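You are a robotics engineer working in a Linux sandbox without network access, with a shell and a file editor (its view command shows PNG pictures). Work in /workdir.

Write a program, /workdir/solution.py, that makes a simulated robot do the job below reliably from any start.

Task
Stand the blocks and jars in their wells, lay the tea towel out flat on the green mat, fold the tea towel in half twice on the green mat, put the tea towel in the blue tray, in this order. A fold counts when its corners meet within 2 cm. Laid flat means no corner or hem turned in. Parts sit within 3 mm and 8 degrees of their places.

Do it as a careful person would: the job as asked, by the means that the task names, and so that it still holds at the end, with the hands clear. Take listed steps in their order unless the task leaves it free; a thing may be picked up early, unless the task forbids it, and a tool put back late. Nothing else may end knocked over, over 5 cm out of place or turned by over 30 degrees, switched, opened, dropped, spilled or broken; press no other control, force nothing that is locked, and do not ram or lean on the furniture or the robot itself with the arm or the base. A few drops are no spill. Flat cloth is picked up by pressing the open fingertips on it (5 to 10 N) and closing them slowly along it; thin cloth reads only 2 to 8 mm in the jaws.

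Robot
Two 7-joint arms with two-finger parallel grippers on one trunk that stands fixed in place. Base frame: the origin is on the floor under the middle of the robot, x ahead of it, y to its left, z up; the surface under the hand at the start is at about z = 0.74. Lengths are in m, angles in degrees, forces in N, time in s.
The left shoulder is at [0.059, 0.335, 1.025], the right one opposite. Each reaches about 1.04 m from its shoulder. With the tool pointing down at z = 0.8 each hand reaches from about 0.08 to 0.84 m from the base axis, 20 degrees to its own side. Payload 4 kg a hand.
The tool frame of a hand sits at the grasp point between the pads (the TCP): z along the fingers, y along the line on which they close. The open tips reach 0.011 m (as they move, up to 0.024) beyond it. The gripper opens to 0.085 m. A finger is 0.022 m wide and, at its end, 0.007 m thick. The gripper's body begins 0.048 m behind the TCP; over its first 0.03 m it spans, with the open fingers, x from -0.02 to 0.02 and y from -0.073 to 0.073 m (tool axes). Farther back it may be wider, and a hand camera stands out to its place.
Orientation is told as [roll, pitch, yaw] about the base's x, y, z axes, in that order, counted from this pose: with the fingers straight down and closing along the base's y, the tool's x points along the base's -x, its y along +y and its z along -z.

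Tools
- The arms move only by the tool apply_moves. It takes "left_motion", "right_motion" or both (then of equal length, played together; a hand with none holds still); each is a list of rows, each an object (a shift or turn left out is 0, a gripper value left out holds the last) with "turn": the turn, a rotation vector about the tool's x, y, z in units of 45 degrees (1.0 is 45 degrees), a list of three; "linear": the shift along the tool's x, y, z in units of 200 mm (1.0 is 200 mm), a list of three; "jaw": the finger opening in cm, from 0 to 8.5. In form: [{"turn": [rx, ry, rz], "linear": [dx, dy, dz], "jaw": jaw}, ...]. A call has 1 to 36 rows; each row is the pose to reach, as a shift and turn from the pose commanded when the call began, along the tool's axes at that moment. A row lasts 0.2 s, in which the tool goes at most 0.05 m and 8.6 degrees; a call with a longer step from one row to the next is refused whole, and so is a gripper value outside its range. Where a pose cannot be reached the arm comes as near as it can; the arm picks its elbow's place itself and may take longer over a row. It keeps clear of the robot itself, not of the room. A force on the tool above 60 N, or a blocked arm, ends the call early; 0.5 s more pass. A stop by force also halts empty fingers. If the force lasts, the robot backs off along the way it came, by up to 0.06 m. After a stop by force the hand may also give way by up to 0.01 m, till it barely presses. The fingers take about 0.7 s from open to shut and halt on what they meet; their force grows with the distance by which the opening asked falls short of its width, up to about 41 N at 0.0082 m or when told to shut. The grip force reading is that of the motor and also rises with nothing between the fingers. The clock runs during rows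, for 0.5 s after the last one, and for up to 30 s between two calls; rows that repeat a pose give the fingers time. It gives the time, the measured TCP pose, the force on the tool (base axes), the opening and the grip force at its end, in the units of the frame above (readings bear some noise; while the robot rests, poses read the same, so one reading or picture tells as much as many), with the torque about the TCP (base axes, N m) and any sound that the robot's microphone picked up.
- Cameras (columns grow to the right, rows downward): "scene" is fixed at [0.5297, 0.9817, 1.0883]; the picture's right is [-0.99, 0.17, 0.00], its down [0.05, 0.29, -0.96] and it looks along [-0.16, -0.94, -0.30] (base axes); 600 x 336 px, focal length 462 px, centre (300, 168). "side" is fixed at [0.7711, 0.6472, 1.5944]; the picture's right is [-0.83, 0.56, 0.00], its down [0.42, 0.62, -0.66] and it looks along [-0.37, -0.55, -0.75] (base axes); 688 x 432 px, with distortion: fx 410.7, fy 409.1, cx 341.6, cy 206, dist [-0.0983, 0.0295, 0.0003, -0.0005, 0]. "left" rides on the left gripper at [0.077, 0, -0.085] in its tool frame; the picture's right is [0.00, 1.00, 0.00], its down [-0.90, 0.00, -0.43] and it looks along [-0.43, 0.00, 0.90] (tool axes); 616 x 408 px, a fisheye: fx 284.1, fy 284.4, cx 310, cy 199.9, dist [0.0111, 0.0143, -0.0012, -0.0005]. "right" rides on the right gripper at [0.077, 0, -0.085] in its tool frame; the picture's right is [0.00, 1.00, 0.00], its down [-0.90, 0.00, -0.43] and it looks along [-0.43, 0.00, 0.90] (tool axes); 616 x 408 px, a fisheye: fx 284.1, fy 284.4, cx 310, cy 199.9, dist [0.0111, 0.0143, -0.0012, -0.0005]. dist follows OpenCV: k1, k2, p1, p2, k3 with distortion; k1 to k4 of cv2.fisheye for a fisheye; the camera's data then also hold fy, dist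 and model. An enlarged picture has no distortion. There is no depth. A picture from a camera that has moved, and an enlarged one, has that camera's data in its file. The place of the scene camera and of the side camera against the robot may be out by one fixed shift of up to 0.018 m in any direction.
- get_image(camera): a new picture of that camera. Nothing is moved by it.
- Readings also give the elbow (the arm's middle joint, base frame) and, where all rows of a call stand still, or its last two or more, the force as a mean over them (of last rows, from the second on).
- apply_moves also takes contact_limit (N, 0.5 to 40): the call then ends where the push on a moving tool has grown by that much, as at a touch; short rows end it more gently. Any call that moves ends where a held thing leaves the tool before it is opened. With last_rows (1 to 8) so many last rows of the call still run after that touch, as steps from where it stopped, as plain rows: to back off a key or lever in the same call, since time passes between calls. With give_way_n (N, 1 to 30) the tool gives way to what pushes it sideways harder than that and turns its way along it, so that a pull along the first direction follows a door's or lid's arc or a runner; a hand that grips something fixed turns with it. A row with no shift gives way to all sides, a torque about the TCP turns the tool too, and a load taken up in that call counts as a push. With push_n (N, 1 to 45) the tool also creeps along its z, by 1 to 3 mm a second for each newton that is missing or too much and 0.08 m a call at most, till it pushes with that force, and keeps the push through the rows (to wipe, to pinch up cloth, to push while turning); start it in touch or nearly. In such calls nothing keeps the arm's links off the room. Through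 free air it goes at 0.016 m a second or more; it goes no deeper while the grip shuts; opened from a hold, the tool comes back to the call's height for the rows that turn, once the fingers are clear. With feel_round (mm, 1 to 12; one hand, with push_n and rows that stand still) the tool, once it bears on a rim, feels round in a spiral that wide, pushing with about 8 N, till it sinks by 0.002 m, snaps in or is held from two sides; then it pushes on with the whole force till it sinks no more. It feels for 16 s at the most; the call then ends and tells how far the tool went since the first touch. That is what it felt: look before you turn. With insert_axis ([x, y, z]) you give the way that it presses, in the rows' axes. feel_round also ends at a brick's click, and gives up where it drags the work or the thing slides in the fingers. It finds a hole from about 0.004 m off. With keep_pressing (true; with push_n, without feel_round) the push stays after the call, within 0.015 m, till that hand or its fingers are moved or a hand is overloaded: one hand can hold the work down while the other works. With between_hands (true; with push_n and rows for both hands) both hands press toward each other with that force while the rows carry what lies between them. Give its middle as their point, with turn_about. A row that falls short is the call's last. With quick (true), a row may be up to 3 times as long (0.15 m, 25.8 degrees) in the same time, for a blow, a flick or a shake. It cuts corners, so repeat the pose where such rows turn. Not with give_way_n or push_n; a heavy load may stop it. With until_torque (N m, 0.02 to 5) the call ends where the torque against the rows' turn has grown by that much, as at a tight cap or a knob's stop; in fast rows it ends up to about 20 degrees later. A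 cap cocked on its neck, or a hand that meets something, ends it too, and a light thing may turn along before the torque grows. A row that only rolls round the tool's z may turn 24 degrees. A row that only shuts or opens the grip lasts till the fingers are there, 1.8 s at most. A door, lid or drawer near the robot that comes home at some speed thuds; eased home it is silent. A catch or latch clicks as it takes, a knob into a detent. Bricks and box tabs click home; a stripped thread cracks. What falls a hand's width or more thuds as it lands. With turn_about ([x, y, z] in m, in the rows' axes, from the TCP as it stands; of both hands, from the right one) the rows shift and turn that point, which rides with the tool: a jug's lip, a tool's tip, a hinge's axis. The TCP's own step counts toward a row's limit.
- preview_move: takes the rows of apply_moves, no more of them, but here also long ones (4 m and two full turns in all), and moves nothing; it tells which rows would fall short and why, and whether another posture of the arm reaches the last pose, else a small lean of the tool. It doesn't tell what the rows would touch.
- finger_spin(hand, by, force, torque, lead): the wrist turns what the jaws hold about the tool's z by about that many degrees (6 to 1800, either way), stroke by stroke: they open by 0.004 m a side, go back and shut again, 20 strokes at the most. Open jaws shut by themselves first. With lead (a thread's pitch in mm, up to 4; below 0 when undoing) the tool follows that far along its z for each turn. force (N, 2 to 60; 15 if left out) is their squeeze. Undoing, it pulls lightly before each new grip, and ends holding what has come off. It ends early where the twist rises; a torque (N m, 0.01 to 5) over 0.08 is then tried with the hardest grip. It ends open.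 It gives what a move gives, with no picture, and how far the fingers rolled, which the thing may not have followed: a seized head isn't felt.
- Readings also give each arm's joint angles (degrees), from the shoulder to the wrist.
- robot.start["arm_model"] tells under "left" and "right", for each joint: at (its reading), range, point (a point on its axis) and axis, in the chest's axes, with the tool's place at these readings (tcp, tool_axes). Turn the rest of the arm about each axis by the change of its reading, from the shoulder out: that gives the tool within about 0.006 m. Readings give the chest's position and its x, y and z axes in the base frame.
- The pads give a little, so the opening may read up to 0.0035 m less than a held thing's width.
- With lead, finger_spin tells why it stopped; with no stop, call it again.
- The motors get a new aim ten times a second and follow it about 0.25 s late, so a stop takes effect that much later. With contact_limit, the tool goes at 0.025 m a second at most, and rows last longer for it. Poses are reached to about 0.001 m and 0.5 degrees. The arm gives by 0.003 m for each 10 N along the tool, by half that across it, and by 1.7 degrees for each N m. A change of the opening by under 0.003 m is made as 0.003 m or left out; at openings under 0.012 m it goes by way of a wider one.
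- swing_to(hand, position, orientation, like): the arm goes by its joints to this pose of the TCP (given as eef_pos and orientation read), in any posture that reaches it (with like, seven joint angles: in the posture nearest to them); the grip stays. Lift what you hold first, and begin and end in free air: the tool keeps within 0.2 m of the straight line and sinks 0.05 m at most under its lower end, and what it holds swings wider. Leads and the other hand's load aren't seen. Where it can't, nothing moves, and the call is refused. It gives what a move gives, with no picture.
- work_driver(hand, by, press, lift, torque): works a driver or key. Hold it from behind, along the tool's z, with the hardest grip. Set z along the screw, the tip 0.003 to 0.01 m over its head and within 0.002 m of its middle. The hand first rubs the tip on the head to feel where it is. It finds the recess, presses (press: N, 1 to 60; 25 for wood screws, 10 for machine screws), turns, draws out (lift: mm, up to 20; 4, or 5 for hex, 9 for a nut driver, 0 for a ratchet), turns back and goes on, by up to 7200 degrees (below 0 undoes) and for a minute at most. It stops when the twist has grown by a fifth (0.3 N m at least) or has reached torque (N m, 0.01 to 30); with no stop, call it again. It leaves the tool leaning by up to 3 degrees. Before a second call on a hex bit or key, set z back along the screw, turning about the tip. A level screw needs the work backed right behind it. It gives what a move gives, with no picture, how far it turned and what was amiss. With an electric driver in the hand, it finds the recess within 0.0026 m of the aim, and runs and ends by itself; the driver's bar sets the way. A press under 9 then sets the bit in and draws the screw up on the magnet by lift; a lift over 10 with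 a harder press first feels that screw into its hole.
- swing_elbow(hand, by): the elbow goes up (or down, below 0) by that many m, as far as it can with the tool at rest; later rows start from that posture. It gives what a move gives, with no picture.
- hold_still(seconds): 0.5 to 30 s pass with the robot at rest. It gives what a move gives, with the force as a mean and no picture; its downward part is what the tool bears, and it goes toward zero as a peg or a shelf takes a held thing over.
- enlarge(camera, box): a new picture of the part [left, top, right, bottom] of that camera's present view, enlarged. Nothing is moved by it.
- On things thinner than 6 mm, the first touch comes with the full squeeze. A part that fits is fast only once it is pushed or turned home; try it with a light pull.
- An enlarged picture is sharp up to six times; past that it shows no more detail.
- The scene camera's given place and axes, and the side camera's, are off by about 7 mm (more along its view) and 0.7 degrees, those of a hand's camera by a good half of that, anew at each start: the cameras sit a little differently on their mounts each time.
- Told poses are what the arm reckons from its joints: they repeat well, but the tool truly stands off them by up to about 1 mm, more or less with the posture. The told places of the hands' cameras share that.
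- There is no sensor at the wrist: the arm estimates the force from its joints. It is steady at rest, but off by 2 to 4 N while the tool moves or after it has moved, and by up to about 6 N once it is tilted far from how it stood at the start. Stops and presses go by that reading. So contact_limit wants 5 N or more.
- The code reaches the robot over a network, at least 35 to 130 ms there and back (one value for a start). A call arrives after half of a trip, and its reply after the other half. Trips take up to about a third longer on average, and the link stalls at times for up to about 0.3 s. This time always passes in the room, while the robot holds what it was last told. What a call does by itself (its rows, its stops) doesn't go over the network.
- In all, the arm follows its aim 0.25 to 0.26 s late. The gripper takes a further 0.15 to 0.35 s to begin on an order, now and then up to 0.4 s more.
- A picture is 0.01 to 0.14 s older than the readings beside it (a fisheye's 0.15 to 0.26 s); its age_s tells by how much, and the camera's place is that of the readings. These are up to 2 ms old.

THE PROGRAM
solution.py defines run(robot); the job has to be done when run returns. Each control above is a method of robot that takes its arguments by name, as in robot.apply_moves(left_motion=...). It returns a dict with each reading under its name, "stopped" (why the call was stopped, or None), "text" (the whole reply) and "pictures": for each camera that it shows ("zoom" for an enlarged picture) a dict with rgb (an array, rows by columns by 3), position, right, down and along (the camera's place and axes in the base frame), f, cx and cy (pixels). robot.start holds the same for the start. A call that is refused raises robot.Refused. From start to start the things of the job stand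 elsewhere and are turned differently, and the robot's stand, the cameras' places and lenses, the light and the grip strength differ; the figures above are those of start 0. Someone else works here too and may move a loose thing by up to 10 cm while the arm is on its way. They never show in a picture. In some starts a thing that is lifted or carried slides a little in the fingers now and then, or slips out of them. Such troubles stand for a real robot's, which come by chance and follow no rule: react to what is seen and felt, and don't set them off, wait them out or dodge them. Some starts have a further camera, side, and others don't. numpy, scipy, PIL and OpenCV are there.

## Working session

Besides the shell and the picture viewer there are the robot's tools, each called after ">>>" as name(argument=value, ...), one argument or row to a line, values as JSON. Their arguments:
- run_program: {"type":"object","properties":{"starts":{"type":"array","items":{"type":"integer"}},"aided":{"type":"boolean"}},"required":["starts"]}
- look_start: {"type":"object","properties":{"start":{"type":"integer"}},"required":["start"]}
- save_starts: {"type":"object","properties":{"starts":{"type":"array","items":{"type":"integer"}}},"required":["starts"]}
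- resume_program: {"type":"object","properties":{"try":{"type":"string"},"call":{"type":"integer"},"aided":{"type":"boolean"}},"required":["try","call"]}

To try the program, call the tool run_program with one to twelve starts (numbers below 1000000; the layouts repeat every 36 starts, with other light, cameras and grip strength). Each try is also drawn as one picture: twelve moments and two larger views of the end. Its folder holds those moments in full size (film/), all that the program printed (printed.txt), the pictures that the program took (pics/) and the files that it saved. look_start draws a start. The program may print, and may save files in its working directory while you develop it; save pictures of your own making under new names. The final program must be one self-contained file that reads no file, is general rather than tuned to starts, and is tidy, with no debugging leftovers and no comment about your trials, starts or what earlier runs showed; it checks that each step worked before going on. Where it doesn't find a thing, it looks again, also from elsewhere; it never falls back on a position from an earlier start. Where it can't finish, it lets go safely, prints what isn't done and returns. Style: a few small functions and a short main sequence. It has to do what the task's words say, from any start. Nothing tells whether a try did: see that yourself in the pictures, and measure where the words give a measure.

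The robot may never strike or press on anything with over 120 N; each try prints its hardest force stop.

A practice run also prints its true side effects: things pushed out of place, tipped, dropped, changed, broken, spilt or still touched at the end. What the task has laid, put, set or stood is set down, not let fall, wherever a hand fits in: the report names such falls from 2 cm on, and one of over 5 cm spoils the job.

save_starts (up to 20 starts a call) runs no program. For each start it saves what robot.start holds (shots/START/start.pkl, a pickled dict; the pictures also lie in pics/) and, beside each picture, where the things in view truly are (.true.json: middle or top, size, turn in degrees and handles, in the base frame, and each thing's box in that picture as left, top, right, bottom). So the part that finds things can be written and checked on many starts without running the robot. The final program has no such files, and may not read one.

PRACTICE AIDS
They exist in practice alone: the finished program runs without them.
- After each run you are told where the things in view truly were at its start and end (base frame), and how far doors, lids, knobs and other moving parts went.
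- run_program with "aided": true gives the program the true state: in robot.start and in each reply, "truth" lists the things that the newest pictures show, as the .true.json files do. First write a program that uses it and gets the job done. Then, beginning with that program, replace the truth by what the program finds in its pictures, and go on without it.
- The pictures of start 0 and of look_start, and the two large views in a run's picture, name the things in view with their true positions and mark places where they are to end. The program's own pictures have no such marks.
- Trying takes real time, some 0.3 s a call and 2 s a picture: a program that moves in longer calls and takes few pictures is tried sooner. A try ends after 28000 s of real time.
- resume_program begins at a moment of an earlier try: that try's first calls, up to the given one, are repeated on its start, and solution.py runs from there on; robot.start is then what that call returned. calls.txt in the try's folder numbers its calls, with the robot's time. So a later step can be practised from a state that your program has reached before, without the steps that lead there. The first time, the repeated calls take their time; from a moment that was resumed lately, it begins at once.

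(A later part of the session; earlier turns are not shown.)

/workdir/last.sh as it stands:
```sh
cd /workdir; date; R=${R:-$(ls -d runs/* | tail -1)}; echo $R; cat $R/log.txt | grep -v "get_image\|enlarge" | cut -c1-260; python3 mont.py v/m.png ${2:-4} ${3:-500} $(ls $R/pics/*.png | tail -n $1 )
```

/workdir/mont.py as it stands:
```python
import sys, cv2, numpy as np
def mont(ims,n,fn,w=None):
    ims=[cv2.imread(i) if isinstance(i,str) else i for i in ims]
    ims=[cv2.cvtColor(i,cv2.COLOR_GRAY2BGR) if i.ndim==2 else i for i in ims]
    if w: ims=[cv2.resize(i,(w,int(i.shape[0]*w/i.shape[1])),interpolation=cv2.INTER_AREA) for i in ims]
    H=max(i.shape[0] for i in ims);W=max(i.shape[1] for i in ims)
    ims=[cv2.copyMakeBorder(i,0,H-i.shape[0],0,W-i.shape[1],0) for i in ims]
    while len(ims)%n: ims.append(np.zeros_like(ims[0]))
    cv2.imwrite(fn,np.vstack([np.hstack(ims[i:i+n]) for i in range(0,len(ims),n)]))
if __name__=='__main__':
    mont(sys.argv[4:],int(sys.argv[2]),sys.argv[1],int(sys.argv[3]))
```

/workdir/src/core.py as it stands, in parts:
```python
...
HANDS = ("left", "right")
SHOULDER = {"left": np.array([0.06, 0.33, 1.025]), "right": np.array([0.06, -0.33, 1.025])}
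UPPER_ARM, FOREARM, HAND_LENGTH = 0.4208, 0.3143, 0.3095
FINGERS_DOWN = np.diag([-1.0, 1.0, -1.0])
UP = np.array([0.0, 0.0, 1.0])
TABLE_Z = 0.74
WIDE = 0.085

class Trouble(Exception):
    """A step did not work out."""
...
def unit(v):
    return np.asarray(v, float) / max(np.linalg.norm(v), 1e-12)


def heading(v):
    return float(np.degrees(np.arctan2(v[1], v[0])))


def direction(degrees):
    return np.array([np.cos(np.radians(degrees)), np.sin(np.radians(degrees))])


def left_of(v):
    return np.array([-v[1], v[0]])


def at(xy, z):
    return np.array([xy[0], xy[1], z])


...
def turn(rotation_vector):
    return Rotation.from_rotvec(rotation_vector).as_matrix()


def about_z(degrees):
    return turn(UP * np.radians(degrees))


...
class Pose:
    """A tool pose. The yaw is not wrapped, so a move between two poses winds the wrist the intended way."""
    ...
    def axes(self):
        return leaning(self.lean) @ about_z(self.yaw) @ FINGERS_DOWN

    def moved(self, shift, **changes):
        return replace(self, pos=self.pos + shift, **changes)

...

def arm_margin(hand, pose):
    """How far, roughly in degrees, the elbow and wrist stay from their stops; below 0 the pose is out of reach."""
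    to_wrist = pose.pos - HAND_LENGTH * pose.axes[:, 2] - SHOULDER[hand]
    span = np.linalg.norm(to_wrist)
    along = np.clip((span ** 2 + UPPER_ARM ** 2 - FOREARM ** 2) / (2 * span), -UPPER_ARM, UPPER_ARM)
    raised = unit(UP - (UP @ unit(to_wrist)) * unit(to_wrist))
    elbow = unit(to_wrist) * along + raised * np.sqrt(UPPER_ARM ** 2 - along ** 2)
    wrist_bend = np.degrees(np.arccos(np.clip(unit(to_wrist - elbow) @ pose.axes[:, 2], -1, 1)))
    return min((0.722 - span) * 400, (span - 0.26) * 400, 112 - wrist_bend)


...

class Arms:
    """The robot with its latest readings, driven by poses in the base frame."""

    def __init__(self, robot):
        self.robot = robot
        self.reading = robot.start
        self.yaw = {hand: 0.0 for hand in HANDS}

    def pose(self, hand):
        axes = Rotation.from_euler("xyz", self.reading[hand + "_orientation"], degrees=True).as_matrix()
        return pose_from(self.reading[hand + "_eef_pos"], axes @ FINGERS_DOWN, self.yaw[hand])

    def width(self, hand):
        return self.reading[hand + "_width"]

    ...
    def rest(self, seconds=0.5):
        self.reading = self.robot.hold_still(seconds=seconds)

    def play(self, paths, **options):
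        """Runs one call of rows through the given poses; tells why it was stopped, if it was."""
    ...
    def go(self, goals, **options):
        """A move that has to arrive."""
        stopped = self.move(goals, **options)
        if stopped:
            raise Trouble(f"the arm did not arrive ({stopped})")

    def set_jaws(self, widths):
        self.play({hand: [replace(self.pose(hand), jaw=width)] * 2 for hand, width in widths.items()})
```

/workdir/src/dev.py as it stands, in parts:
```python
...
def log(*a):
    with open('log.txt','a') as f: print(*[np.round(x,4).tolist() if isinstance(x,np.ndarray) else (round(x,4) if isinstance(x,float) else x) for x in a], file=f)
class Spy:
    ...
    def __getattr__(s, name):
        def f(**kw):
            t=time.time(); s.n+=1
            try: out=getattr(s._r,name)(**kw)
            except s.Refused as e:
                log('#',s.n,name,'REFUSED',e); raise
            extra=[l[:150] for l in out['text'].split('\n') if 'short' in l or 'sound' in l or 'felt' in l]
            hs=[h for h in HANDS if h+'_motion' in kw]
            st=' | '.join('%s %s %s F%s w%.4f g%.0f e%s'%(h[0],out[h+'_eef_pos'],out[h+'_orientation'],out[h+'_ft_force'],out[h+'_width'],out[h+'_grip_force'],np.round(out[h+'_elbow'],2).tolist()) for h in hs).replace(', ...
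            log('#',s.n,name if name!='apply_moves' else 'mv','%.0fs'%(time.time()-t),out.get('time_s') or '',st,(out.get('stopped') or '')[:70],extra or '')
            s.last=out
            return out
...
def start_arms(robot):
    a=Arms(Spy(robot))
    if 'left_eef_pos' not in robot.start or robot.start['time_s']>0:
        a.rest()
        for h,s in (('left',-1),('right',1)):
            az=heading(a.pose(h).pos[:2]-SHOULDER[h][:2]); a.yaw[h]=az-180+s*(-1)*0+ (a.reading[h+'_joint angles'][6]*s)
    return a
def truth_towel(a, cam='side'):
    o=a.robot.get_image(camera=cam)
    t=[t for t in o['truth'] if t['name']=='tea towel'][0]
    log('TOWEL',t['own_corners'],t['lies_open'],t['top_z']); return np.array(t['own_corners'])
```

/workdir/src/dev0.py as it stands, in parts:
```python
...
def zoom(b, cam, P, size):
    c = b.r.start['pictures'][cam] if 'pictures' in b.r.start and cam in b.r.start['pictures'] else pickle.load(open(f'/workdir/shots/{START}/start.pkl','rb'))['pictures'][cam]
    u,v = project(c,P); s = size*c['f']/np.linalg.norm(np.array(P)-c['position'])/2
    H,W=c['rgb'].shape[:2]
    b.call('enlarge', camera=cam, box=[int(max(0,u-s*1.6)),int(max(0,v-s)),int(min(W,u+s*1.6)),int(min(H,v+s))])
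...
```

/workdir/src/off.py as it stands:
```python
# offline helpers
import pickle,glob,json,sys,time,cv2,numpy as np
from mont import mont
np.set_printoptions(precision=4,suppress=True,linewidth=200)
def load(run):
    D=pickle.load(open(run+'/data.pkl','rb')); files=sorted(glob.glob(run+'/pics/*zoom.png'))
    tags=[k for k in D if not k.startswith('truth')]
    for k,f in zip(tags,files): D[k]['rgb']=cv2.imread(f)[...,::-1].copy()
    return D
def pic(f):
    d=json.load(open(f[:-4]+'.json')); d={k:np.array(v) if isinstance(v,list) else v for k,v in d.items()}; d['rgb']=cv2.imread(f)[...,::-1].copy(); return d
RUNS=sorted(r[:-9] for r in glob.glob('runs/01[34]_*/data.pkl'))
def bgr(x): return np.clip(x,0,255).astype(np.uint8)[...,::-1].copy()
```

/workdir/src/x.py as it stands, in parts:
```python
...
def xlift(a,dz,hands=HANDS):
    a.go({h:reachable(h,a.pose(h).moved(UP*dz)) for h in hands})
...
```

View /workdir/v/m.png

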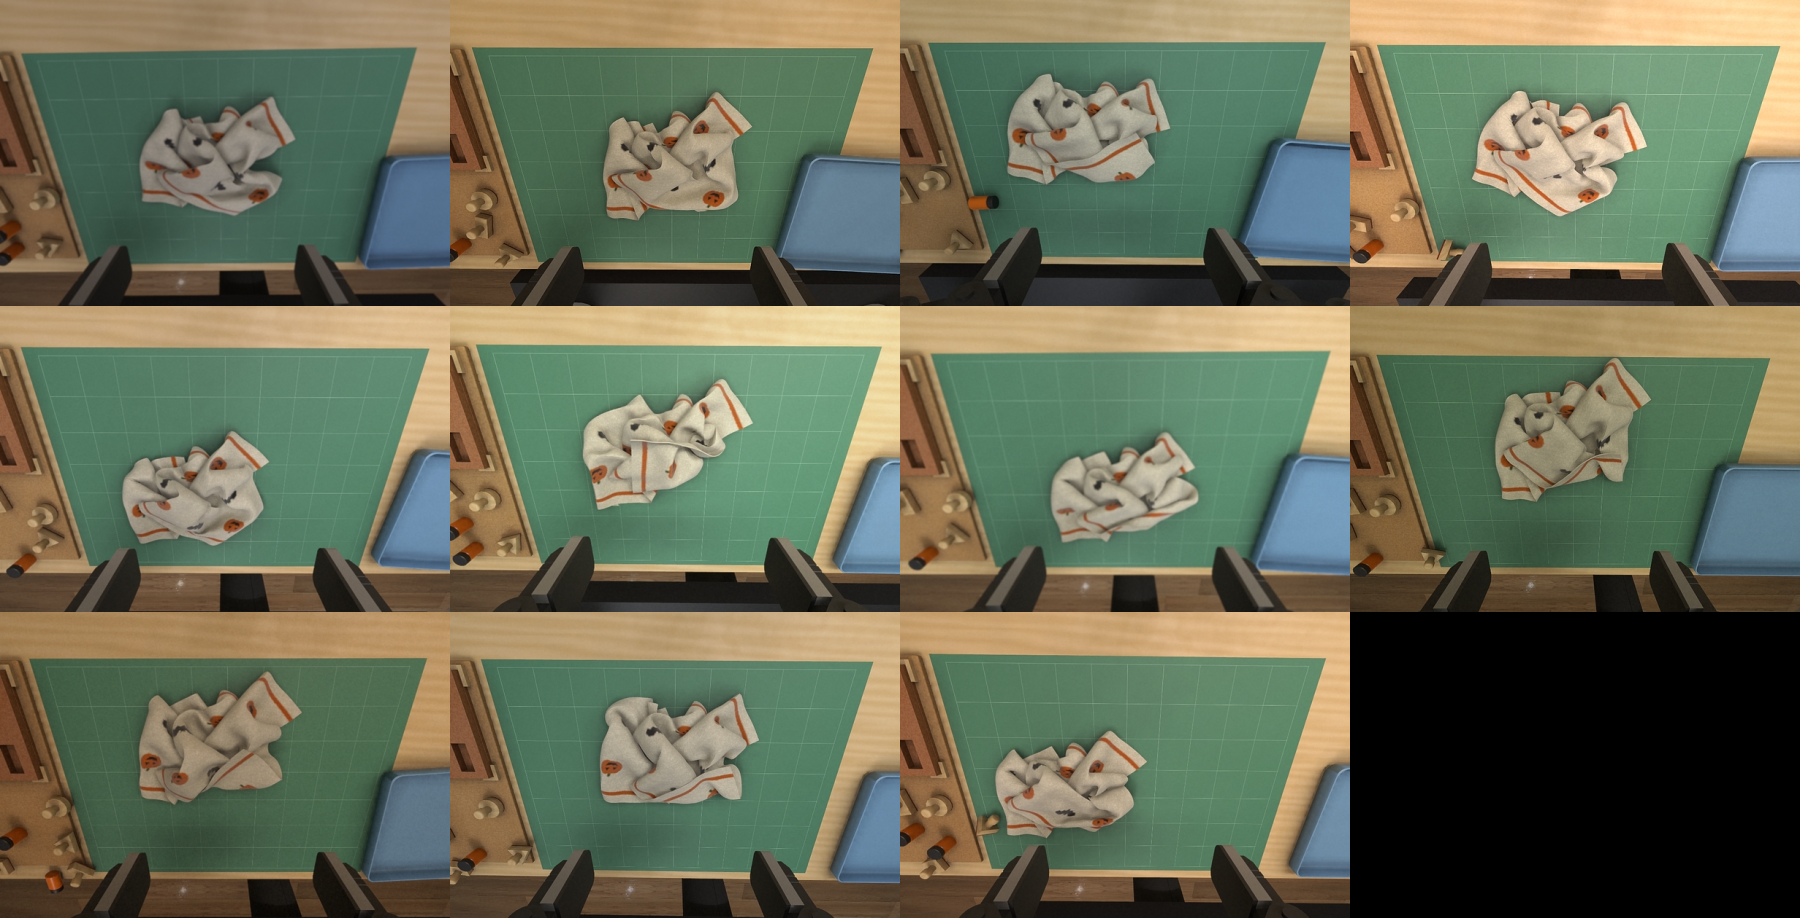

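```bash
cd /workdir; cat > src/vision.py <<'E'


# ---------------------------------------------------------------- pictures

MAT_SIZE = np.array([0.37, 0.54])
MAT_COLOUR = np.array([95.0, 140.0, 116.0])


def sample(image, pixels):
    """The image's values at pixel positions (any shape, the last axis being column and row); 0 outside."""
    flat = np.asarray(pixels, np.float32).reshape(-1, 2)
    padded = np.concatenate([flat, np.zeros((-len(flat) % 1024, 2), np.float32)]).reshape(-1, 1024, 2)
    values = cv2.remap(image, padded, None, cv2.INTER_LINEAR)
    return values.reshape((-1,) + image.shape[2:])[:len(flat)].reshape(np.shape(pixels)[:-1] + image.shape[2:])


def tints(rgb):
    """Red and blue against green, on a log scale and counted from the mat's colour."""
    level = np.log((rgb + 2.0) / (MAT_COLOUR + 2.0))
    return level[..., 0] - level[..., 1], level[..., 2] - level[..., 1]


def largest(mask):
    labels, count = ndimage.label(mask)
    return labels == 1 + np.argmax(np.bincount(labels.ravel())[1:]) if count else mask


def opened(mask, size):
    disc = cv2.getStructuringElement(cv2.MORPH_ELLIPSE, (size, size))
    return cv2.morphologyEx(mask.astype(np.uint8), cv2.MORPH_OPEN, disc) > 0


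def outline(mask):
    contours, _ = cv2.findContours(mask.astype(np.uint8), cv2.RETR_EXTERNAL, cv2.CHAIN_APPROX_NONE)
    return max(contours, key=len)[:, 0].astype(float)


class View:
    """An enlarged picture and its camera, corrected for how that truly sits on the hand."""

    def __init__(self, picture, mount=np.zeros(6), gain=np.ones(3)):
        self.picture = picture
        self.rgb = picture["rgb"].astype(np.float32) * np.float32(gain)
        self.focus, self.middle = picture["f"], np.array([picture["cx"], picture["cy"]]) - 0.5
        self.remount(mount)

    def remount(self, mount):
        told = np.column_stack([self.picture[key] for key in ("right", "down", "along")])
        self.axes, self.origin = told @ turn(mount[:3]), self.picture["position"] + told @ mount[3:]

    def project(self, points):
        local = (points - self.origin) @ self.axes
        return local[..., :2] / np.maximum(local[..., 2:], 1e-3) * self.focus + self.middle

    def on_level(self, pixels, z):
        """Where the rays through the pixels meet the level z."""
        rays = np.insert((pixels - self.middle) / self.focus, 2, 1.0, axis=-1) @ self.axes.T
        return self.origin + rays * (z - self.origin[2]) / np.minimum(rays[..., 2:], -1e-3)


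def green_patch(view):
    """The mat's pixels in a picture that is not yet colour-balanced."""
    red, green, blue = np.moveaxis(cv2.GaussianBlur(view.rgb, (0, 0), 1.5), -1, 0)
    return largest(opened((green > 1.15 * red) & (green > 1.04 * blue) & (green > 35), 5))


def mat_border(view):
    """Pixel positions, to a fraction, where the mat borders on the bare table."""
    smooth = cv2.GaussianBlur(view.rgb, (0, 0), 1.0)
    redness = smooth[..., 0] - 0.96 * smooth[..., 1]
    slope = np.dstack(np.gradient(redness)[::-1])
    points = outline(largest(opened(redness < 0, 5) & (tints(smooth)[1] < 0.2)))[::3]
    for _ in range(2):
        rise = sample(slope, points)
        points = points - np.clip(rise * (sample(redness, points) / (1 + (rise ** 2).sum(1)))[:, None], -1, 1)
    beyond = sample(smooth, points + 4 * rise / (1e-3 + np.linalg.norm(rise, axis=1, keepdims=True)))
    red, blue = tints(beyond)
    return points[(np.abs(red - 0.56) < 0.12) & (blue < 0) & (beyond[:, 1] > 80)]


def fit_mount(views, mat):
    """The camera's offset on its hand, and the mat's middle and turn, that make all views agree on the mat."""
    borders = [mat_border(view) for view in views]
    leeway = np.array([0.008] * 3 + [0.005] * 3)

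    def misfit(values):
        gaps = []
        for view, border in zip(views, borders):
            view.remount(values[:6])
            local = (view.on_level(border, TABLE_Z) - at(values[6:8], 0)) @ about_z(values[8])
            gaps.append((np.abs(local[:, :2]) - MAT_SIZE / 2).max(1))
        return np.concatenate(gaps + [values[:6] / leeway * 0.0008])

    values = np.concatenate([np.zeros(6), mat])
    for scale in (0.01, 0.002, 0.0007):
        values = least_squares(misfit, values, loss="cauchy", f_scale=scale, x_scale=[*leeway, 0.005, 0.005, 1]).x
    return values[:6], values[6:], np.median(np.abs(misfit(values)))
E
cat > /tmp/t.py <<'E'
for f in ('core','vision','off'): exec(open(f'src/{f}.py').read())
for r in RUNS:
    D=load(r); T={t['name']:t for t in D['truth']}; m=np.array(T['green mat']['top']); C={}
    for h in 'LR':
        v=View(D[h+'2']); gain=MAT_COLOUR/np.median(v.rgb[green_patch(v)],0)
        t=time.time()
        for idx in ((0,1,2,3),(1,2,3)):
            V=[View(D[h+str(i)],gain=gain) for i in idx]
            mo,mat,res=fit_mount(V,np.r_[m[:2]+0.005,1])
            if len(idx)==4: C[h]=(mo,gain); m0=mo; print(r[9:],h,np.degrees(mo[:3]).round(2),(mo[3:]*1e3).round(1),((mat[:2]-m[:2])*1e3).round(1),mat[2].round(2),round(res*1e3,2),end=' | ')
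            else: print(np.degrees(mo-m0)[:3].round(2),((mo-m0)[3:]*1e3).round(1),round(time.time()-t,1))
    pickle.dump(C,open(r+'/cal.pkl','wb'))
E
python3 /tmp/t.py
```

```text
start0 L [ 0.31 -1.59  4.12] [13.3 -1.9 -3.2] [-1.2  0.7] -3.99 0.31 | [ 0.09 -0.85  1.28] [5.4 1.1 0.6] 0.3
start0 R [ -0.   -14.44  29.87] [72.9 18.8 12.3] [-0.3 -0.2] -33.22 0.27 | [ 0.1  -8.23 17.08] [32.9 26.6 12.6] 0.5
start1 L [ 0.09  2.17 -3.97] [-8.8 -4.1 -0.4] [-0.2 -0.2] 4.43 0.11 | [  0.03   8.21 -17.03] [-44.9  10.3   5. ] 0.3
start1 R [ 0.09 -1.21  1.56] [ 6.3 -0.8  0.5] [ 1.6 -0. ] -1.94 0.25 | [ 0.03  0.11 -0.1 ] [-0.8  0.4 -0. ] 0.2
start4 L [-0.2   2.74 -6.41] [-17.    5.9  -2.5] [-0.8  0. ] 7.1 0.24 | [ 0.04 -0.58  0.85] [ 3.5 -0.   0. ] 0.2
start4 R [ 0.01  0.01 -0.38] [-1.5 -2.2  3.5] [-0.3  0.2] -0.1 0.29 | [  0.06   5.54 -11.65] [-30.5   4.6   2. ] 0.2
start5 L [ 0.1  -0.33  0.11] [-0.4 -1.7  3.3] [ 0.  -1.7] -0.17 0.16 | [ 0.04 -0.15  0.24] [0.9 0.2 0.2] 0.2
start5 R [-0.53 -0.5  -0.1 ] [ 7.1 -4.3  0.6] [-0.7 -1.3] -0.32 0.31 | [  0.06  10.26 -20.93] [-56.7  10.1   4.4] 0.2
start10 L [-0.17 -4.66 10.77] [22.5  0.9  5.3] [ 0.5 -0.3] -11.54 0.32 | [ -0.06   4.77 -10.41] [-25.6  -2.1  -1. ] 0.3
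start10 R [ 0.46  0.06 -1.65] [1.3 0.8 6.9] [0.3 0.9] 1.65 0.3 | [-0.13 -0.17  1.74] [-0.6 -0.6 -0.1] 0.2
start12 L [-0.09 -0.25 -0.05] [-2.1  3.7  3.5] [ 0.5 -0.3] -0.41 0.18 | [-0.02  0.38 -0.87] [-2.  -0.2  0.1] 0.2
start12 R [ 0.56  4.82 -9.89] [-31.4   5.2  -5.6] [0.8 0.9] 11.05 0.31 | [ -0.   -36.13  75.49] [163.3  84.8  40.9] 0.6
start2 L [-0.18  0.04 -1.2 ] [-3.5 -1.9 -1.3] [0.1 0.9] 1.39 0.36 | [  0.31 -27.25  57.16] [126.9  65.3  30.5] 0.3
start2 R [ 0.16  0.75 -1.85] [-1.4  0.6 -4.3] [1.  0.6] 1.96 0.36 | [ 0.06  0.47 -0.81] [-2.8  0.9  0.1] 0.2
start21 L [ 0.03 -0.18  0.  ] [ 6.4 -4.3 -5.5] [-0.6 -0.9] -0.57 0.32 | [-0.01 -0.3   0.07] [ 2.5 -0.1  0.3] 0.2
start21 R [-0.24  0.22 -0.9 ] [-0.4 -2.1 -1.4] [ 0.5 -3.5] 0.77 0.33 | [ 0.19 -0.27  0.56] [2.1 2.2 0.1] 0.2
start26 L [ -0.03   8.43 -17.19] [-50.8   6.9   1.9] [-0.1  1.1] 19.4 0.33 | [ 0.03 -0.66  1.17] [ 3.8 -0.7 -0.2] 0.3
start26 R [-0.02 -0.02 -0.4 ] [ -5.1  -1.7 -13.8] [1.8 1.1] 0.5 0.4 | [ 0.05 -0.49  1.05] [4.1 1.1 0. ] 0.2
start29 L [-0.04 -0.19  0.35] [-0.1 -0.1 -7.7] [-0.4 -1. ] -0.66 0.24 | [-0.06 -2.96  5.78] [17.2  0.   0.2] 0.2
start29 R [0.36 0.24 0.5 ] [-3.1  3.3  1.5] [ 0.7 -1.5] -0.44 0.26 | [ 0.04  0.11 -0.26] [-0.8  0.4 -0.4] 0.2
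start6 L [-0.16 -4.63 10.3 ] [22.4  3.1 -1.8] [-0.2  0.7] -11.39 0.39 | [ 0.02 -0.62  1.25] [3.6 0.6 0.4] 0.3
start6 R [-0.21  0.79 -1.59] [-2.6 -1.7 -7.1] [-0.8  0.5] 1.72 0.25 | [-0.01 -0.19  0.36] [ 1.3 -0.  -0.2] 0.2
```

```bash
cd /workdir; python3 - <<'E'
s=open('src/vision.py').read()
old=s[s.index("    def misfit(values):"):]
new='''    def gaps(values):
        for view, border in zip(views, borders):
            view.remount(values[:6])
            local = (view.on_level(border, TABLE_Z) - at(values[6:8], 0)) @ about_z(values[8])
            yield (np.abs(local[:, :2]) - MAT_SIZE / 2).max(1)

    def misfit(values, scale):
        return np.concatenate([softened(gap, scale) / 0.004 for gap in gaps(values)] + [values[:6] / leeway])

    values = np.concatenate([np.zeros(6), mat])
    for scale in (0.01, 0.002, 0.001):
        values = least_squares(misfit, values, args=(scale,), x_scale=[*leeway, 0.005, 0.005, 1]).x
    return values[:6], values[6:], np.median(np.abs(np.concatenate(list(gaps(values)))))
'''
s=s.replace(old,new)
s=s.replace("def tints(",'''def softened(errors, scale):
    """Errors for a least-squares fit in which those far over `scale` count for little."""
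    return np.sign(errors) * scale * np.sqrt(np.log1p((errors / scale) ** 2))


def tints(''')
open('src/vision.py','w').write(s)
E
cat > /tmp/t.py <<'E'
for f in ('core','vision','off'): exec(open(f'src/{f}.py').read())
for r in RUNS:
    D=load(r); T={t['name']:t for t in D['truth']}; m=np.array(T['green mat']['top']); C={}
    for h in 'LR':
        v=View(D[h+'2']); gain=MAT_COLOUR/np.median(v.rgb[green_patch(v)],0)
        sets=[['L0','L1','L2','L3','B0','B1','B2','B3'],['L0','L1','L2','L3']] if h=='L' else [['R0','R1','R2','R3']]
        for k,idx in enumerate(sets):
            V=[View(D[i],gain=gain) for i in idx]
            mo,mat,res=fit_mount(V,np.r_[m[:2]+0.005,1])
            if k==0: C[h]=(mo,gain); m0=mo; print(r[9:],h,np.degrees(mo[:3]).round(2),(mo[3:]*1e3).round(1),((mat[:2]-m[:2])*1e3).round(1),mat[2].round(2),round(res*1e3,2),end=' | ')
            else: print(np.degrees(mo-m0)[:3].round(2),((mo-m0)[3:]*1e3).round(1),round(res*1e3,2),end=' || ')
    print()
    pickle.dump(C,open(r+'/cal.pkl','wb'))
E
python3 /tmp/t.py
```

```text
start0 L [0.29 0.12 0.26] [ 4.3 -2.7 -3.2] [-1.2 -0. ] 0.25 0.42 | [-0.01  0.2  -0.13] [-1.8  0.1 -0.3] 0.34 || start0 R [-0.27 -0.3  -0.09] [ 0.9 -1.9  3.1] [-0.5  0.2] -0.07 0.47 | 
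start1 L [ 0.07  0.25 -0.09] [ 2.4 -4.4 -0.3] [-0.3 -0.4] 0.08 0.21 | [0.03 0.01 0.12] [-0.4  0.3 -0.2] 0.17 || start1 R [ 0.04 -0.46  0.03] [ 2.8 -1.1  0.6] [0.7 0.4] -0.25 0.3 | 
start4 L [-0.16 -0.4  -0.15] [ 0.8  4.8 -2.8] [-0.7 -0.3] 0.07 0.34 | [0.03 0.21 0.03] [-2.1  0.5 -0.1] 0.28 || start4 R [ 0.01 -0.14 -0.07] [-0.7 -2.2  3.5] [-0.3  0.2] -0.45 0.32 | 
start5 L [ 0.07 -0.17  0.02] [-1.6 -1.9  2.8] [-0.  -1.1] -0.06 0.3 | [ 0.03 -0.06 -0.09] [0.6 0.2 0.5] 0.17 || start5 R [-0.5  -0.29 -0.26] [ 5.5 -4.1  0.6] [-0.7 -1.4] -0.09 0.33 | 
start10 L [-0.17  0.1   0.07] [-1.8 -1.   4.7] [ 0.6 -0.6] 0.1 0.43 | [-0.03  0.18  0.22] [-2.2 -0.2 -0.1] 0.43 || start10 R [ 0.28 -0.2  -0.36] [ 2.  -0.7  6.9] [0.1 1.3] 0.43 0.35 | 
start12 L [-0.09 -0.09 -0.58] [-2.6  3.7  3.5] [ 0.5 -0.2] 0.14 0.24 | [-0.   -0.15  0.51] [ 0.5 -0.1  0. ] 0.18 || start12 R [0.4  0.1  0.12] [-4.9  0.7 -7.2] [0.6 0.8] -0.02 0.54 | 
start2 L [-0.09 -0.72 -0.11] [ 1.4 -1.2 -1.2] [0.1 0.3] 0.1 0.44 | [-0.09  0.26 -0.11] [-2.  -0.7 -0.1] 0.43 || start2 R [ 0.07 -0.03 -0.1 ] [ 2.8 -0.4 -4.3] [1.2 0.7] 0.03 0.5 | 
start21 L [ 0.09  0.27 -0.42] [ 3.1 -3.9 -5.7] [-0.6 -0.3] 0.04 0.25 | [-0.   -0.31  0.29] [2.2 0.  0.2] 0.35 || start21 R [-0.21  0.08 -0.54] [ 0.4 -2.1 -1.4] [ 0.1 -2.6] 0.42 0.43 | 
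start26 L [ 0.02 -0.05  0.25] [-3.6 -0.4 -1.7] [0.3 0.7] 0.04 0.57 | [-0.12  0.08 -0.19] [-0.3 -1.3 -0.5] 0.37 || start26 R [-0.02 -0.17 -0.25] [ -3.7  -1.7 -13.8] [1.6 1.3] 0.28 0.47 | 
start29 L [-0.12 -0.03 -0.35] [-0.3 -0.9 -7.8] [-0.4 -0.9] 0.04 0.36 | [ 0.08 -0.01  0.37] [-0.6  0.9  0.1] 0.24 || start29 R [0.36 0.25 0.39] [-3.   3.2  1.5] [ 0.8 -1.5] -0.34 0.31 | 
start6 L [-0.3   0.15  0.24] [-4.2  0.3 -2.8] [-0.3  0.9] -0.13 0.55 | [ 0.1  -0.1  -0.05] [1.1 0.9 0.2] 0.4 || start6 R [-0.26  0.22 -0.43] [ 1.  -2.1 -7.3] [-1.1  0.7] 0.44 0.35 | 
```

```bash
cd /workdir; cat >> src/vision.py <<'E'


class TopView:
    """A picture laid out on a level: one pixel to the millimetre, columns along x and rows along y."""

    def __init__(self, view, middle, size, z=TABLE_Z + 0.002):
        self.corner = np.asarray(middle)[:2] - np.asarray(size) / 2
        columns, rows = (np.arange(int(side * 1000)) for side in size)
        self.xy = self.place(np.dstack(np.meshgrid(columns, rows)))
        self.rgb = sample(view.rgb, view.project(np.insert(self.xy, 2, z, axis=2)))

    def place(self, pixels):
        return self.corner + np.asarray(pixels) / 1000

    def read(self, image, xy):
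        return sample(image.astype(np.float32), (np.asarray(xy) - self.corner) * 1000)
E
cat >> src/off.py <<'E'
def show(top): return bgr(top.rgb).transpose(1,0,2)[::-1,::-1].copy()   # x up, y left
def spx(top,xy):
    p=(np.asarray(xy)[:2]-top.corner)*1000; return (int(round(top.rgb.shape[0]-1-p[1])),int(round(top.rgb.shape[1]-1-p[0])))
def balanced(p,mount=np.zeros(6)):
    v=View(p); return View(p,mount,MAT_COLOUR/np.median(v.rgb[green_patch(v)],0))
E
cat > /tmp/t.py <<'E'
for f in ('core','vision','off'): exec(open(f'src/{f}.py').read())
ims=[]
for r,s in (('006_start0',0),('006_start13',13),('006_start18',18),('007_start0',0),('008_start0',0),('011_start0',0)):
    m=[t for t in json.load(open(f'shots/{s}/pics/000_side.true.json'))['things'] if t['name']=='green mat'][0]['top']
    for f in sorted(glob.glob(f'runs/{r}/pics/*zoom.png')):
        p=pic(f)
        if p['position'][2]<1.0: continue
        try: im=show(TopView(balanced(p),m,(0.46,0.62)))
        except Exception as e: continue
        cv2.putText(im,f[5:-9].replace('/pics',''),(5,20),0,0.6,(0,0,255),2); ims.append(im)
print(len(ims)); mont(ims,4,'v/m.png',480)
E
python3 /tmp/t.py
```

```text
5
```

View /workdir/v/m.png

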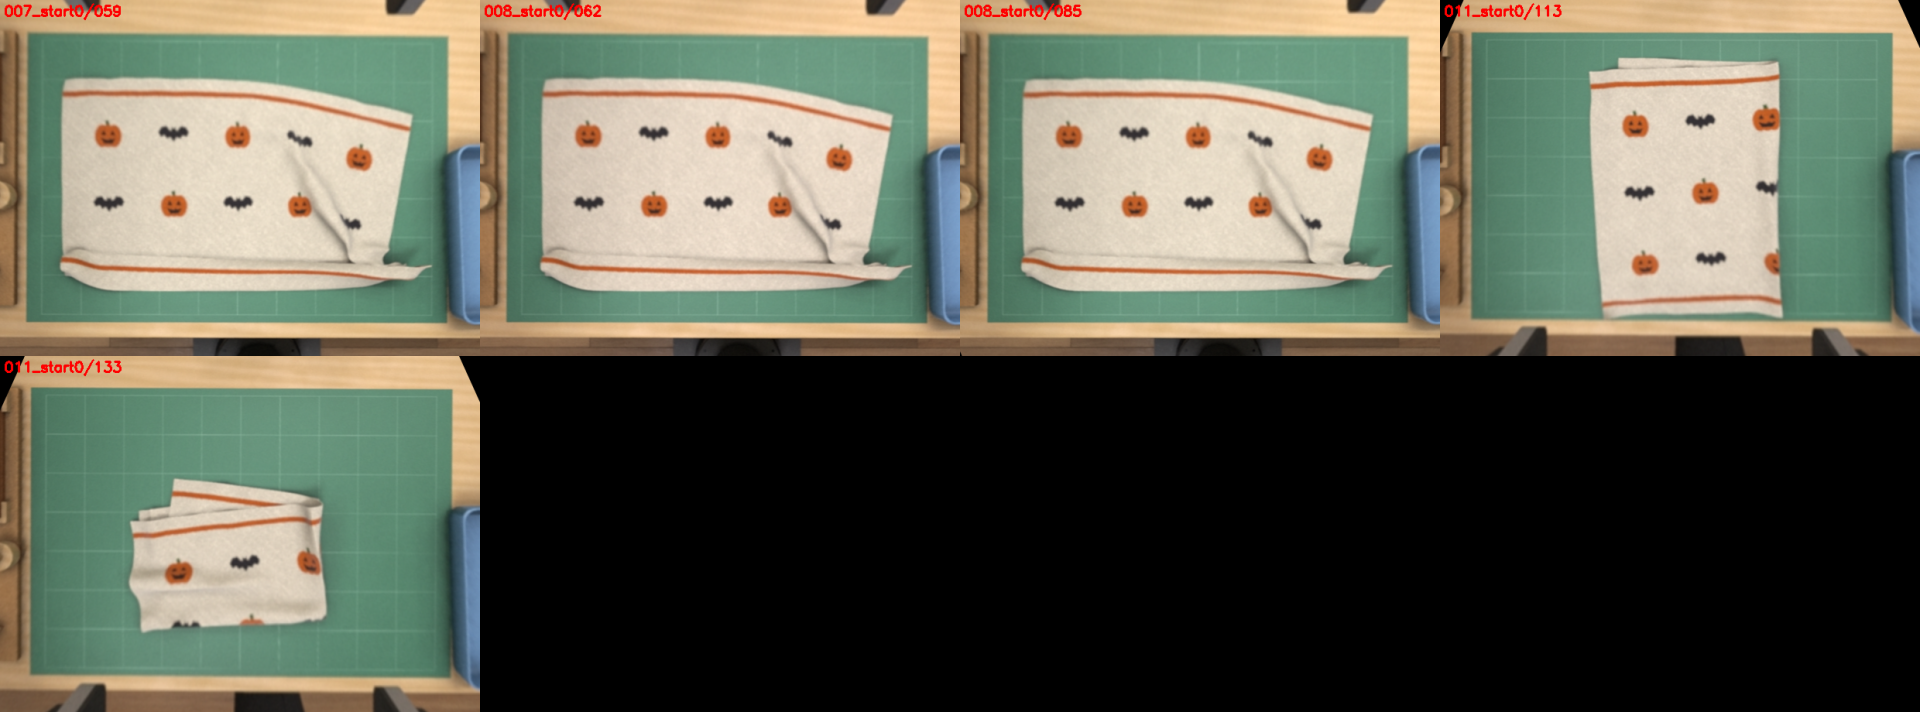

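```bash
cd /workdir; cat > /tmp/t.py <<'E'
for f in ('core','vision','off'): exec(open(f'src/{f}.py').read())
C=pickle.load(open('runs/013_start0/cal.pkl','rb'))
ims=[]
for f in ('runs/009_start0/pics/085_zoom.png','runs/007_start0/pics/059_zoom.png'):
    top=TopView(View(pic(f),*C['R']),(0.503,0.07),(0.46,0.62),0.741)
    red,blue=tints(top.rgb); g=top.rgb[...,1]
    ink=((red>0.7)&(blue<0)|(g<110)&(red>0.2))&(np.abs(top.xy-[0.503,0.07])<[0.18,0.24]).all(2)
    lab,n=ndimage.label(ndimage.binary_fill_holes(ink))
    for i in range(1,n+1):
        P=top.xy[lab==i]
        if len(P)>100: print(len(P),(P.mean(0)*1e3).round(1),((P.max(0)+P.min(0))*500).round(1),(np.ptp(P,axis=0)*1e3).round(),end=' ; ')
    print()
    cloth=largest(opened((red>0.22)&((blue>0)|(red>0.7))&(np.abs(top.xy-[0.503,0.07])<[0.19,0.25]).all(2),3))
    for y in (-0.1,0.0,0.07,0.15,0.25):
        r=int((y-top.corner[1])*1000); xs=top.xy[r,cloth[r],0]; s=top.xy[r,ink[r],0]; print(y,xs.min(),xs.max(),s[s<s.min()+.008].mean().round(4),s[s>s.max()-.008].mean().round(4))
    for x in (0.41,0.5,0.58):
        c=int((x-top.corner[0])*1000); ys=top.xy[cloth[:,c],c,1]; print(x,ys.min(),ys.max())
    ims+=[show(top),(np.dstack([red,red,red])*200).clip(0,255).astype(np.uint8).transpose(1,0,2)[::-1,::-1].copy(),(np.dstack([blue]*3)*400+128).clip(0,255).astype(np.uint8).transpose(1,0,2)[::-1,::-1].copy()]
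mont(ims[:3],3,'v/m.png')
E
python3 /tmp/t.py
```

```text
2354 [355.3  66.2] [359.   61.5] [ 22. 461.] ; 2613 [633.   70.7] [634.  70.] [ 20. 424.] ; 737 [ 410.5 -101.8] [ 411.5 -102. ] [31. 30.] ; 359 [502.7 -96.5] [502.5 -96.5] [17. 35.] ; 778 [587.3 -92.9] [588.5 -93. ] [31. 32.] ; 351 [406.9 -19.7] [406.5 -19.5] [15. 35.] ; 743 [492.1 -15.5] [494.  -15.5] [30. 31.] ; 363 [585.2 -10.9] [584.5 -11. ] [15. 36.] ; 760 [398.9  64.1] [400.5  64.5] [29. 33.] ; 343 [492.2  67.3] [491.5  67.5] [15. 35.] ; 789 [577.3  71.8] [579.  72.] [30. 32.] ; 357 [402.7 149.3] [402.5 149. ] [15. 36.] ; 750 [487.3 150.4] [489.5 150. ] [29. 32.] ; 357 [579.1 153.7] [578. 154.] [16. 34.] ; 673 [402.9 230.4] [404.5 229.5] [27. 31.] ; 391 [493.7 233.1] [493. 233.] [16. 36.] ; 770 [579.  233.2] [580.5 233. ] [31. 32.] ; 
-0.1 0.341 0.66 0.362 0.6405
0.0 0.334 0.653 0.353 0.6345
0.07 0.331 0.651 0.35 0.6315
0.15 0.331 0.647 0.3505 0.6275
0.25 0.337 0.652 0.356 0.6325
0.41 -0.16399999999999998 0.29000000000000004
0.5 -0.15599999999999997 0.29100000000000004
0.58 -0.149 0.28900000000000003
2414 [602.3  78.1] [590.   73.5] [ 50. 447.] ; 2101 [385.  105.4] [386.5  78.5] [ 33. 441.] ; 763 [528.  -85.4] [529.  -85.5] [30. 31.] ; 187 [444.4 -76.6] [444.5 -75.5] [11. 21.] ; 240 [553.   -9.7] [554.  -9.] [18. 30.] ; 662 [466.6  -8.7] [468.5  -9. ] [29. 28.] ; 342 [471.9  70.4] [471.   70.5] [16. 35.] ; 728 [556.6  70.9] [557.5  71. ] [29. 30.] ; 358 [561.9 153.5] [561.  153.5] [16. 35.] ; 757 [467.6 152.6] [469.5 152.5] [29. 31.] ; 376 [472.  236.1] [471. 236.] [16. 36.] ; 803 [557.7 237.1] [559.5 237. ] [31. 32.] ; 
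-0.1 0.366 0.599 0.365 0.5785
0.0 0.359 0.621 0.3825 0.6015
0.07 0.35800000000000004 0.63 0.383 0.61
0.15 0.35800000000000004 0.631 0.385 0.6115
0.25 0.362 0.632 0.389 0.6125
0.41 -0.12299999999999998 0.29500000000000004
0.5 -0.13899999999999998 0.29700000000000004
0.58 -0.154 0.29700000000000004
```

View /workdir/v/m.png

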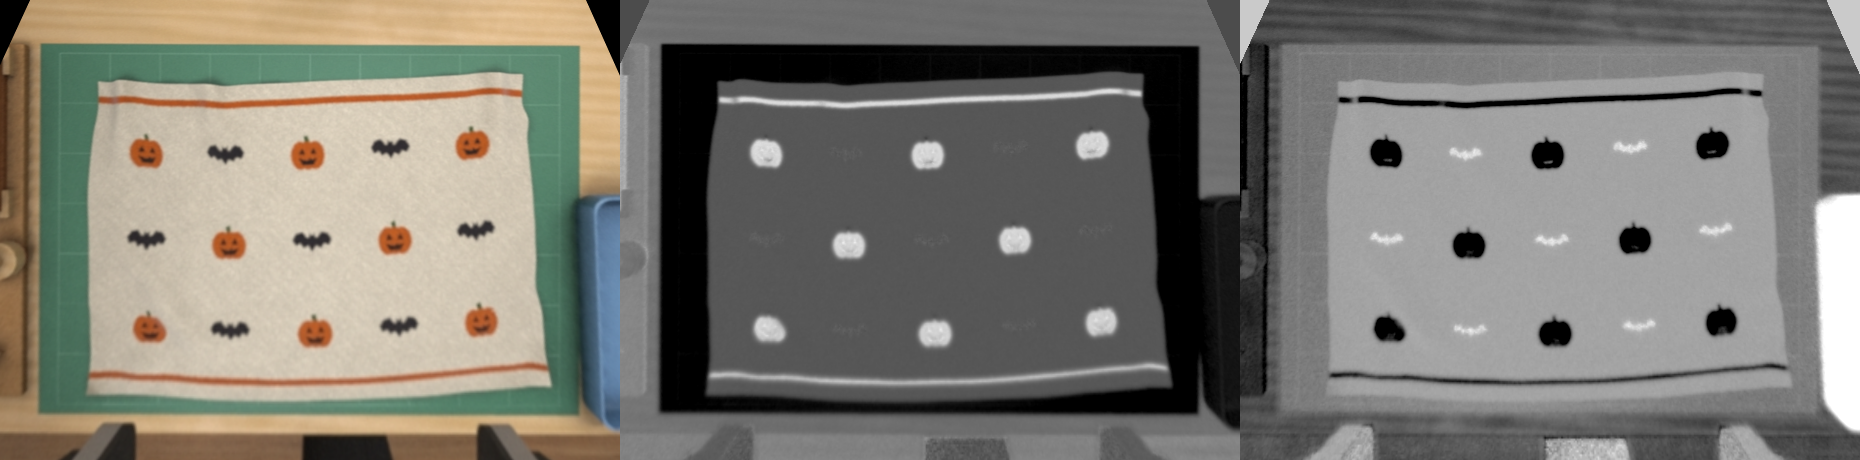

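```bash
cd /workdir; python3 - <<'E'
s=open('src/core.py').read()
old=s[s.index("def arm_margin"):s.index("class Arms:")]
new='''def posture(hand, pose):
    """The wrist's distance from the shoulder and rough joint angles for a pose, with the elbow up."""
    to_wrist = pose.pos - HAND_LENGTH * pose.axes[:, 2] - SHOULDER[hand]
    span, azimuth = np.linalg.norm(to_wrist), heading(to_wrist)
    shoulder_angle, wrist_angle = (np.degrees(np.arccos(np.clip((a * a + span * span - b * b) / (2 * a * span), -1, 1)))
                                   for a, b in ((UPPER_ARM, FOREARM), (FOREARM, UPPER_ARM)))
    upper_arm = np.degrees(np.arccos(to_wrist[2] / span)) - shoulder_angle
    elbow = shoulder_angle + wrist_angle
    forearm = at(direction(azimuth) * np.sin(np.radians(upper_arm + elbow)), np.cos(np.radians(upper_arm + elbow)))
    wrist = np.degrees(np.arccos(np.clip(forearm @ pose.axes[:, 2], -1, 1)))
    side = -1 if hand == "left" else 1
    return span, [side * azimuth, upper_arm, 0.0, elbow, 0.0, wrist, side * (pose.yaw - azimuth + 180)]


def arm_margin(hand, pose):
    """How far, roughly in degrees, the elbow and wrist stay from their stops; below 0 the pose is out of reach."""
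    span, joints = posture(hand, pose)
    return min((0.722 - span) * 400, (span - 0.262) * 400, 112 - joints[5])


def reachable(hand, pose, way=None):
    """The pose, with the fingers leaning as far as its reach needs: along `way`, or else in line with the shoulder."""
    way = unit((pose.pos - SHOULDER[hand])[:2] if way is None else way)
    options = (replace(pose, lean=pose.lean + way * extra) for extra in sorted(range(-40, 62), key=abs))
    return next((p for p in options if arm_margin(hand, p) >= 0), pose)


'''
s=s.replace(old,new)
s=s.replace('''    def set_jaws(self''','''    def swing(self, hand, pose):
        """Takes a hand through free air to a pose, joint by joint, and leaves its elbow up."""
        angles = Rotation.from_matrix(pose.axes @ FINGERS_DOWN).as_euler("xyz", degrees=True)
        try:
            self.reading = self.robot.swing_to(hand=hand, position=pose.pos.tolist(), orientation=angles.tolist(),
                                               like=[float(angle) for angle in posture(hand, pose)[1]])
        except self.robot.Refused:
            return self.go({hand: pose})
        self.yaw[hand] = pose.yaw
        if self.reading["stopped"]:
            raise Trouble(f"the arm did not arrive ({self.reading['stopped']})")

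    def travel(self, hand, pose):
        """Takes a hand up, across in free air and down to a pose."""
        here = self.pose(hand)
        if here.pos[2] < FREE_Z - 0.01:
            self.go({hand: reachable(hand, replace(here, pos=at(here.pos, FREE_Z)))})
        self.swing(hand, reachable(hand, replace(pose, pos=at(pose.pos, max(pose.pos[2], FREE_Z)))))
        if pose.pos[2] < FREE_Z or (pose.jaw is not None and abs(pose.jaw - self.width(hand)) > 0.003):
            self.go({hand: pose})

    def set_jaws(self''')
s=s.replace("WIDE = 0.085","FREE_Z = 0.90\nWIDE = 0.085")
open('src/core.py','w').write(s)
s=open('src/dev.py').read()
s=s.replace("hs=[h for h in HANDS if h+'_motion' in kw]","hs=[h for h in HANDS if h+'_motion' in kw or kw.get('hand')==h]")
open('src/dev.py','w').write(s)
E
cat > src/e3.py <<'E'
CAL=pickle.load(open('/workdir/runs/013_start0/cal.pkl','rb')); M=np.array([0.503,0.07])
PARK={'left':Pose(np.array([0.40,0.50,0.97]),-180),'right':Pose(np.array([0.40,-0.35,0.97]),-180)}
def survey(a):
    a.travel('right',PARK['right']); a.travel('left',Pose(at(M,1.04),-180,jaw=WIDE))
    o=a.robot.enlarge(camera='left',box=[130,0,490,300]); c=truth_towel(a)
    return TopView(View(o['pictures']['zoom'],*CAL['L']),M,(0.46,0.62)),c
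def blobs(top):
    red,blue=tints(top.rgb); g=top.rgb[...,1]
    cloth=ndimage.binary_fill_holes(largest(opened((red>0.22)&((blue>0)|(red>0.7))&(np.abs(top.xy-M)<[0.195,0.27]).all(2),3)))
    ink=((red>0.7)&(blue<0)|(g<100)&(red>0.2))&cloth
    lab,n=ndimage.label(ndimage.binary_fill_holes(ink))
    B=[top.xy[lab==i] for i in range(1,n+1)]
    return cloth,np.array([P.mean(0) for P in B if len(P)>200 and np.ptp(P,axis=0).max()<0.05])
def edge(top,cloth,p,d):
    s=np.arange(0,0.3,0.001); v=top.read(cloth,p+s[:,None]*d); return p+d*s[np.argmax(v<0.5)]
def run(robot):
    a=start_arms(robot)
    c=truth_towel(a)[:,:2]
    a.travel('right',PARK['right'])
    # smooth the far hem
    e=unit(c[2]-c[3]); n=left_of(e)
    P={'left':Pose(at(c[2]-0.035*e+0.012*n,0.77),-180+heading(e)-90,jaw=0.0),'right':Pose(at(c[3]+0.035*e+0.012*n,0.77),-180+heading(e)-90,jaw=0.0)}
    for h in HANDS: a.travel(h,P[h].moved(UP*0.03))
    a.go({h:P[h].moved(-UP*0.004) for h in HANDS},step=0.01)
    a.play({h:[a.pose(h)]*2+[a.pose(h).moved(at(e,0)*s*k*0.005) for k in range(1,9)] for h,s in (('left',1),('right',-1))},push_n=4)
    truth_towel(a); xlift(a,0.1)
    top,c=survey(a); cloth,B=blobs(top)
    mid=B[np.argsort(np.abs(B[:,1]-B[:,1].mean()))[:3]]; mid=mid[np.argsort(mid[:,0])]
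    e=unit(mid[2]-mid[0]); far=edge(top,cloth,mid[2],e); near=edge(top,cloth,mid[0],-e)
    log('mid',mid,'far',far,'near',near,'geo',(c[2]+c[3])/2,(c[0]+c[1])/2)
    w=0.05
    P={'left':Pose(at(far-0.015*e,0.762),-180+heading(e),jaw=w),'right':Pose(at(near+0.015*e,0.762),-180+heading(e),jaw=w)}
    for h in HANDS: a.travel(h,P[h].moved(UP*0.008))
    a.go(P,step=0.005)
    a.play({h:[replace(a.pose(h),jaw=w*j) for j in (1,1,.66,.33,0)] for h in HANDS},push_n=7)
    truth_towel(a)
    a.go({h:a.pose(h).moved(UP*0.26) for h in HANDS},step=0.03); a.rest(); truth_towel(a); a.robot.get_image(camera='scene')
E
cat src/core.py src/vision.py src/dev.py src/x.py src/e3.py > solution.py
```

```text
(no output)
```

>>> resume_program(
  try="runs/009_start0",
  call=66,
  aided=true,
)

```text
start 0: the program ran to its end; ended at 169 s after 29 calls; force stops 0; side effects: tea towel is still touched; picture: runs/015_start0/film.png
truly, at the start (base frame, m): round printing block middle [0.477, 0.361, 0.769], turned 76.0 degrees; square printing block middle [0.401, 0.518, 0.769], turned 77.0 degrees; oblong printing block middle [0.473, 0.445, 0.769], turned -82.0 degrees; three-sided printing block middle [0.382, 0.391, 0.769], turned -40.0 degrees; six-sided printing block middle [0.463, 0.507, 0.769], turned -78.0 degrees; ink jar middle [0.418, 0.445, 0.77], turned -90.0 degrees; ink jar middle [0.371, 0.456, 0.77], turned -80.0 degrees; tea towel middle [0.538, 0.082, 0.761], its own corners [[0.566, -0.049, 0.741], [0.603, 0.098, 0.741], [0.464, 0.17, 0.741], [0.493, 0.039, 0.741]], 24% lying open; green mat top [0.503, 0.07, 0.74], turned -90.0 degrees; linen tray top [0.437, -0.334, 0.744], turned -88.0 degrees; printing set board middle [0.513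, 0.445, 0.748], turned -90.0 degrees; printing block holder middle [0.598, 0.445, 0.758], turned -90.0 degrees
truly, at the end (base frame, m): round printing block middle [0.477, 0.361, 0.769], turned 76.0 degrees; square printing block middle [0.401, 0.518, 0.769], turned 77.0 degrees; oblong printing block middle [0.473, 0.445, 0.769], turned -82.0 degrees; three-sided printing block middle [0.382, 0.391, 0.769], turned -40.0 degrees; six-sided printing block middle [0.463, 0.507, 0.769], turned -78.0 degrees; ink jar middle [0.418, 0.445, 0.77], turned -90.0 degrees; ink jar middle [0.371, 0.456, 0.77], turned -80.0 degrees; tea towel middle [0.497, 0.069, 0.894], its own corners [[0.346, 0.042, 0.788], [0.353, 0.096, 0.793], [0.656, 0.077, 0.783], [0.651, 0.075, 0.786]], 7% lying open; green mat top [0.503, 0.07, 0.74], turned -90.0 degrees; linen tray top [0.437, -0.335, 0.744], turned -88.0 degrees
```

```bash
cd /workdir; sed -i 's/cut -c1-260/sed "s,\\(\\.[0-9]\\{3\\}\\)[0-9],\\1,g" | cut -c1-230/' last.sh; ./last.sh 6 3 600
```

```text
bash: ./last.sh: Permission denied
```

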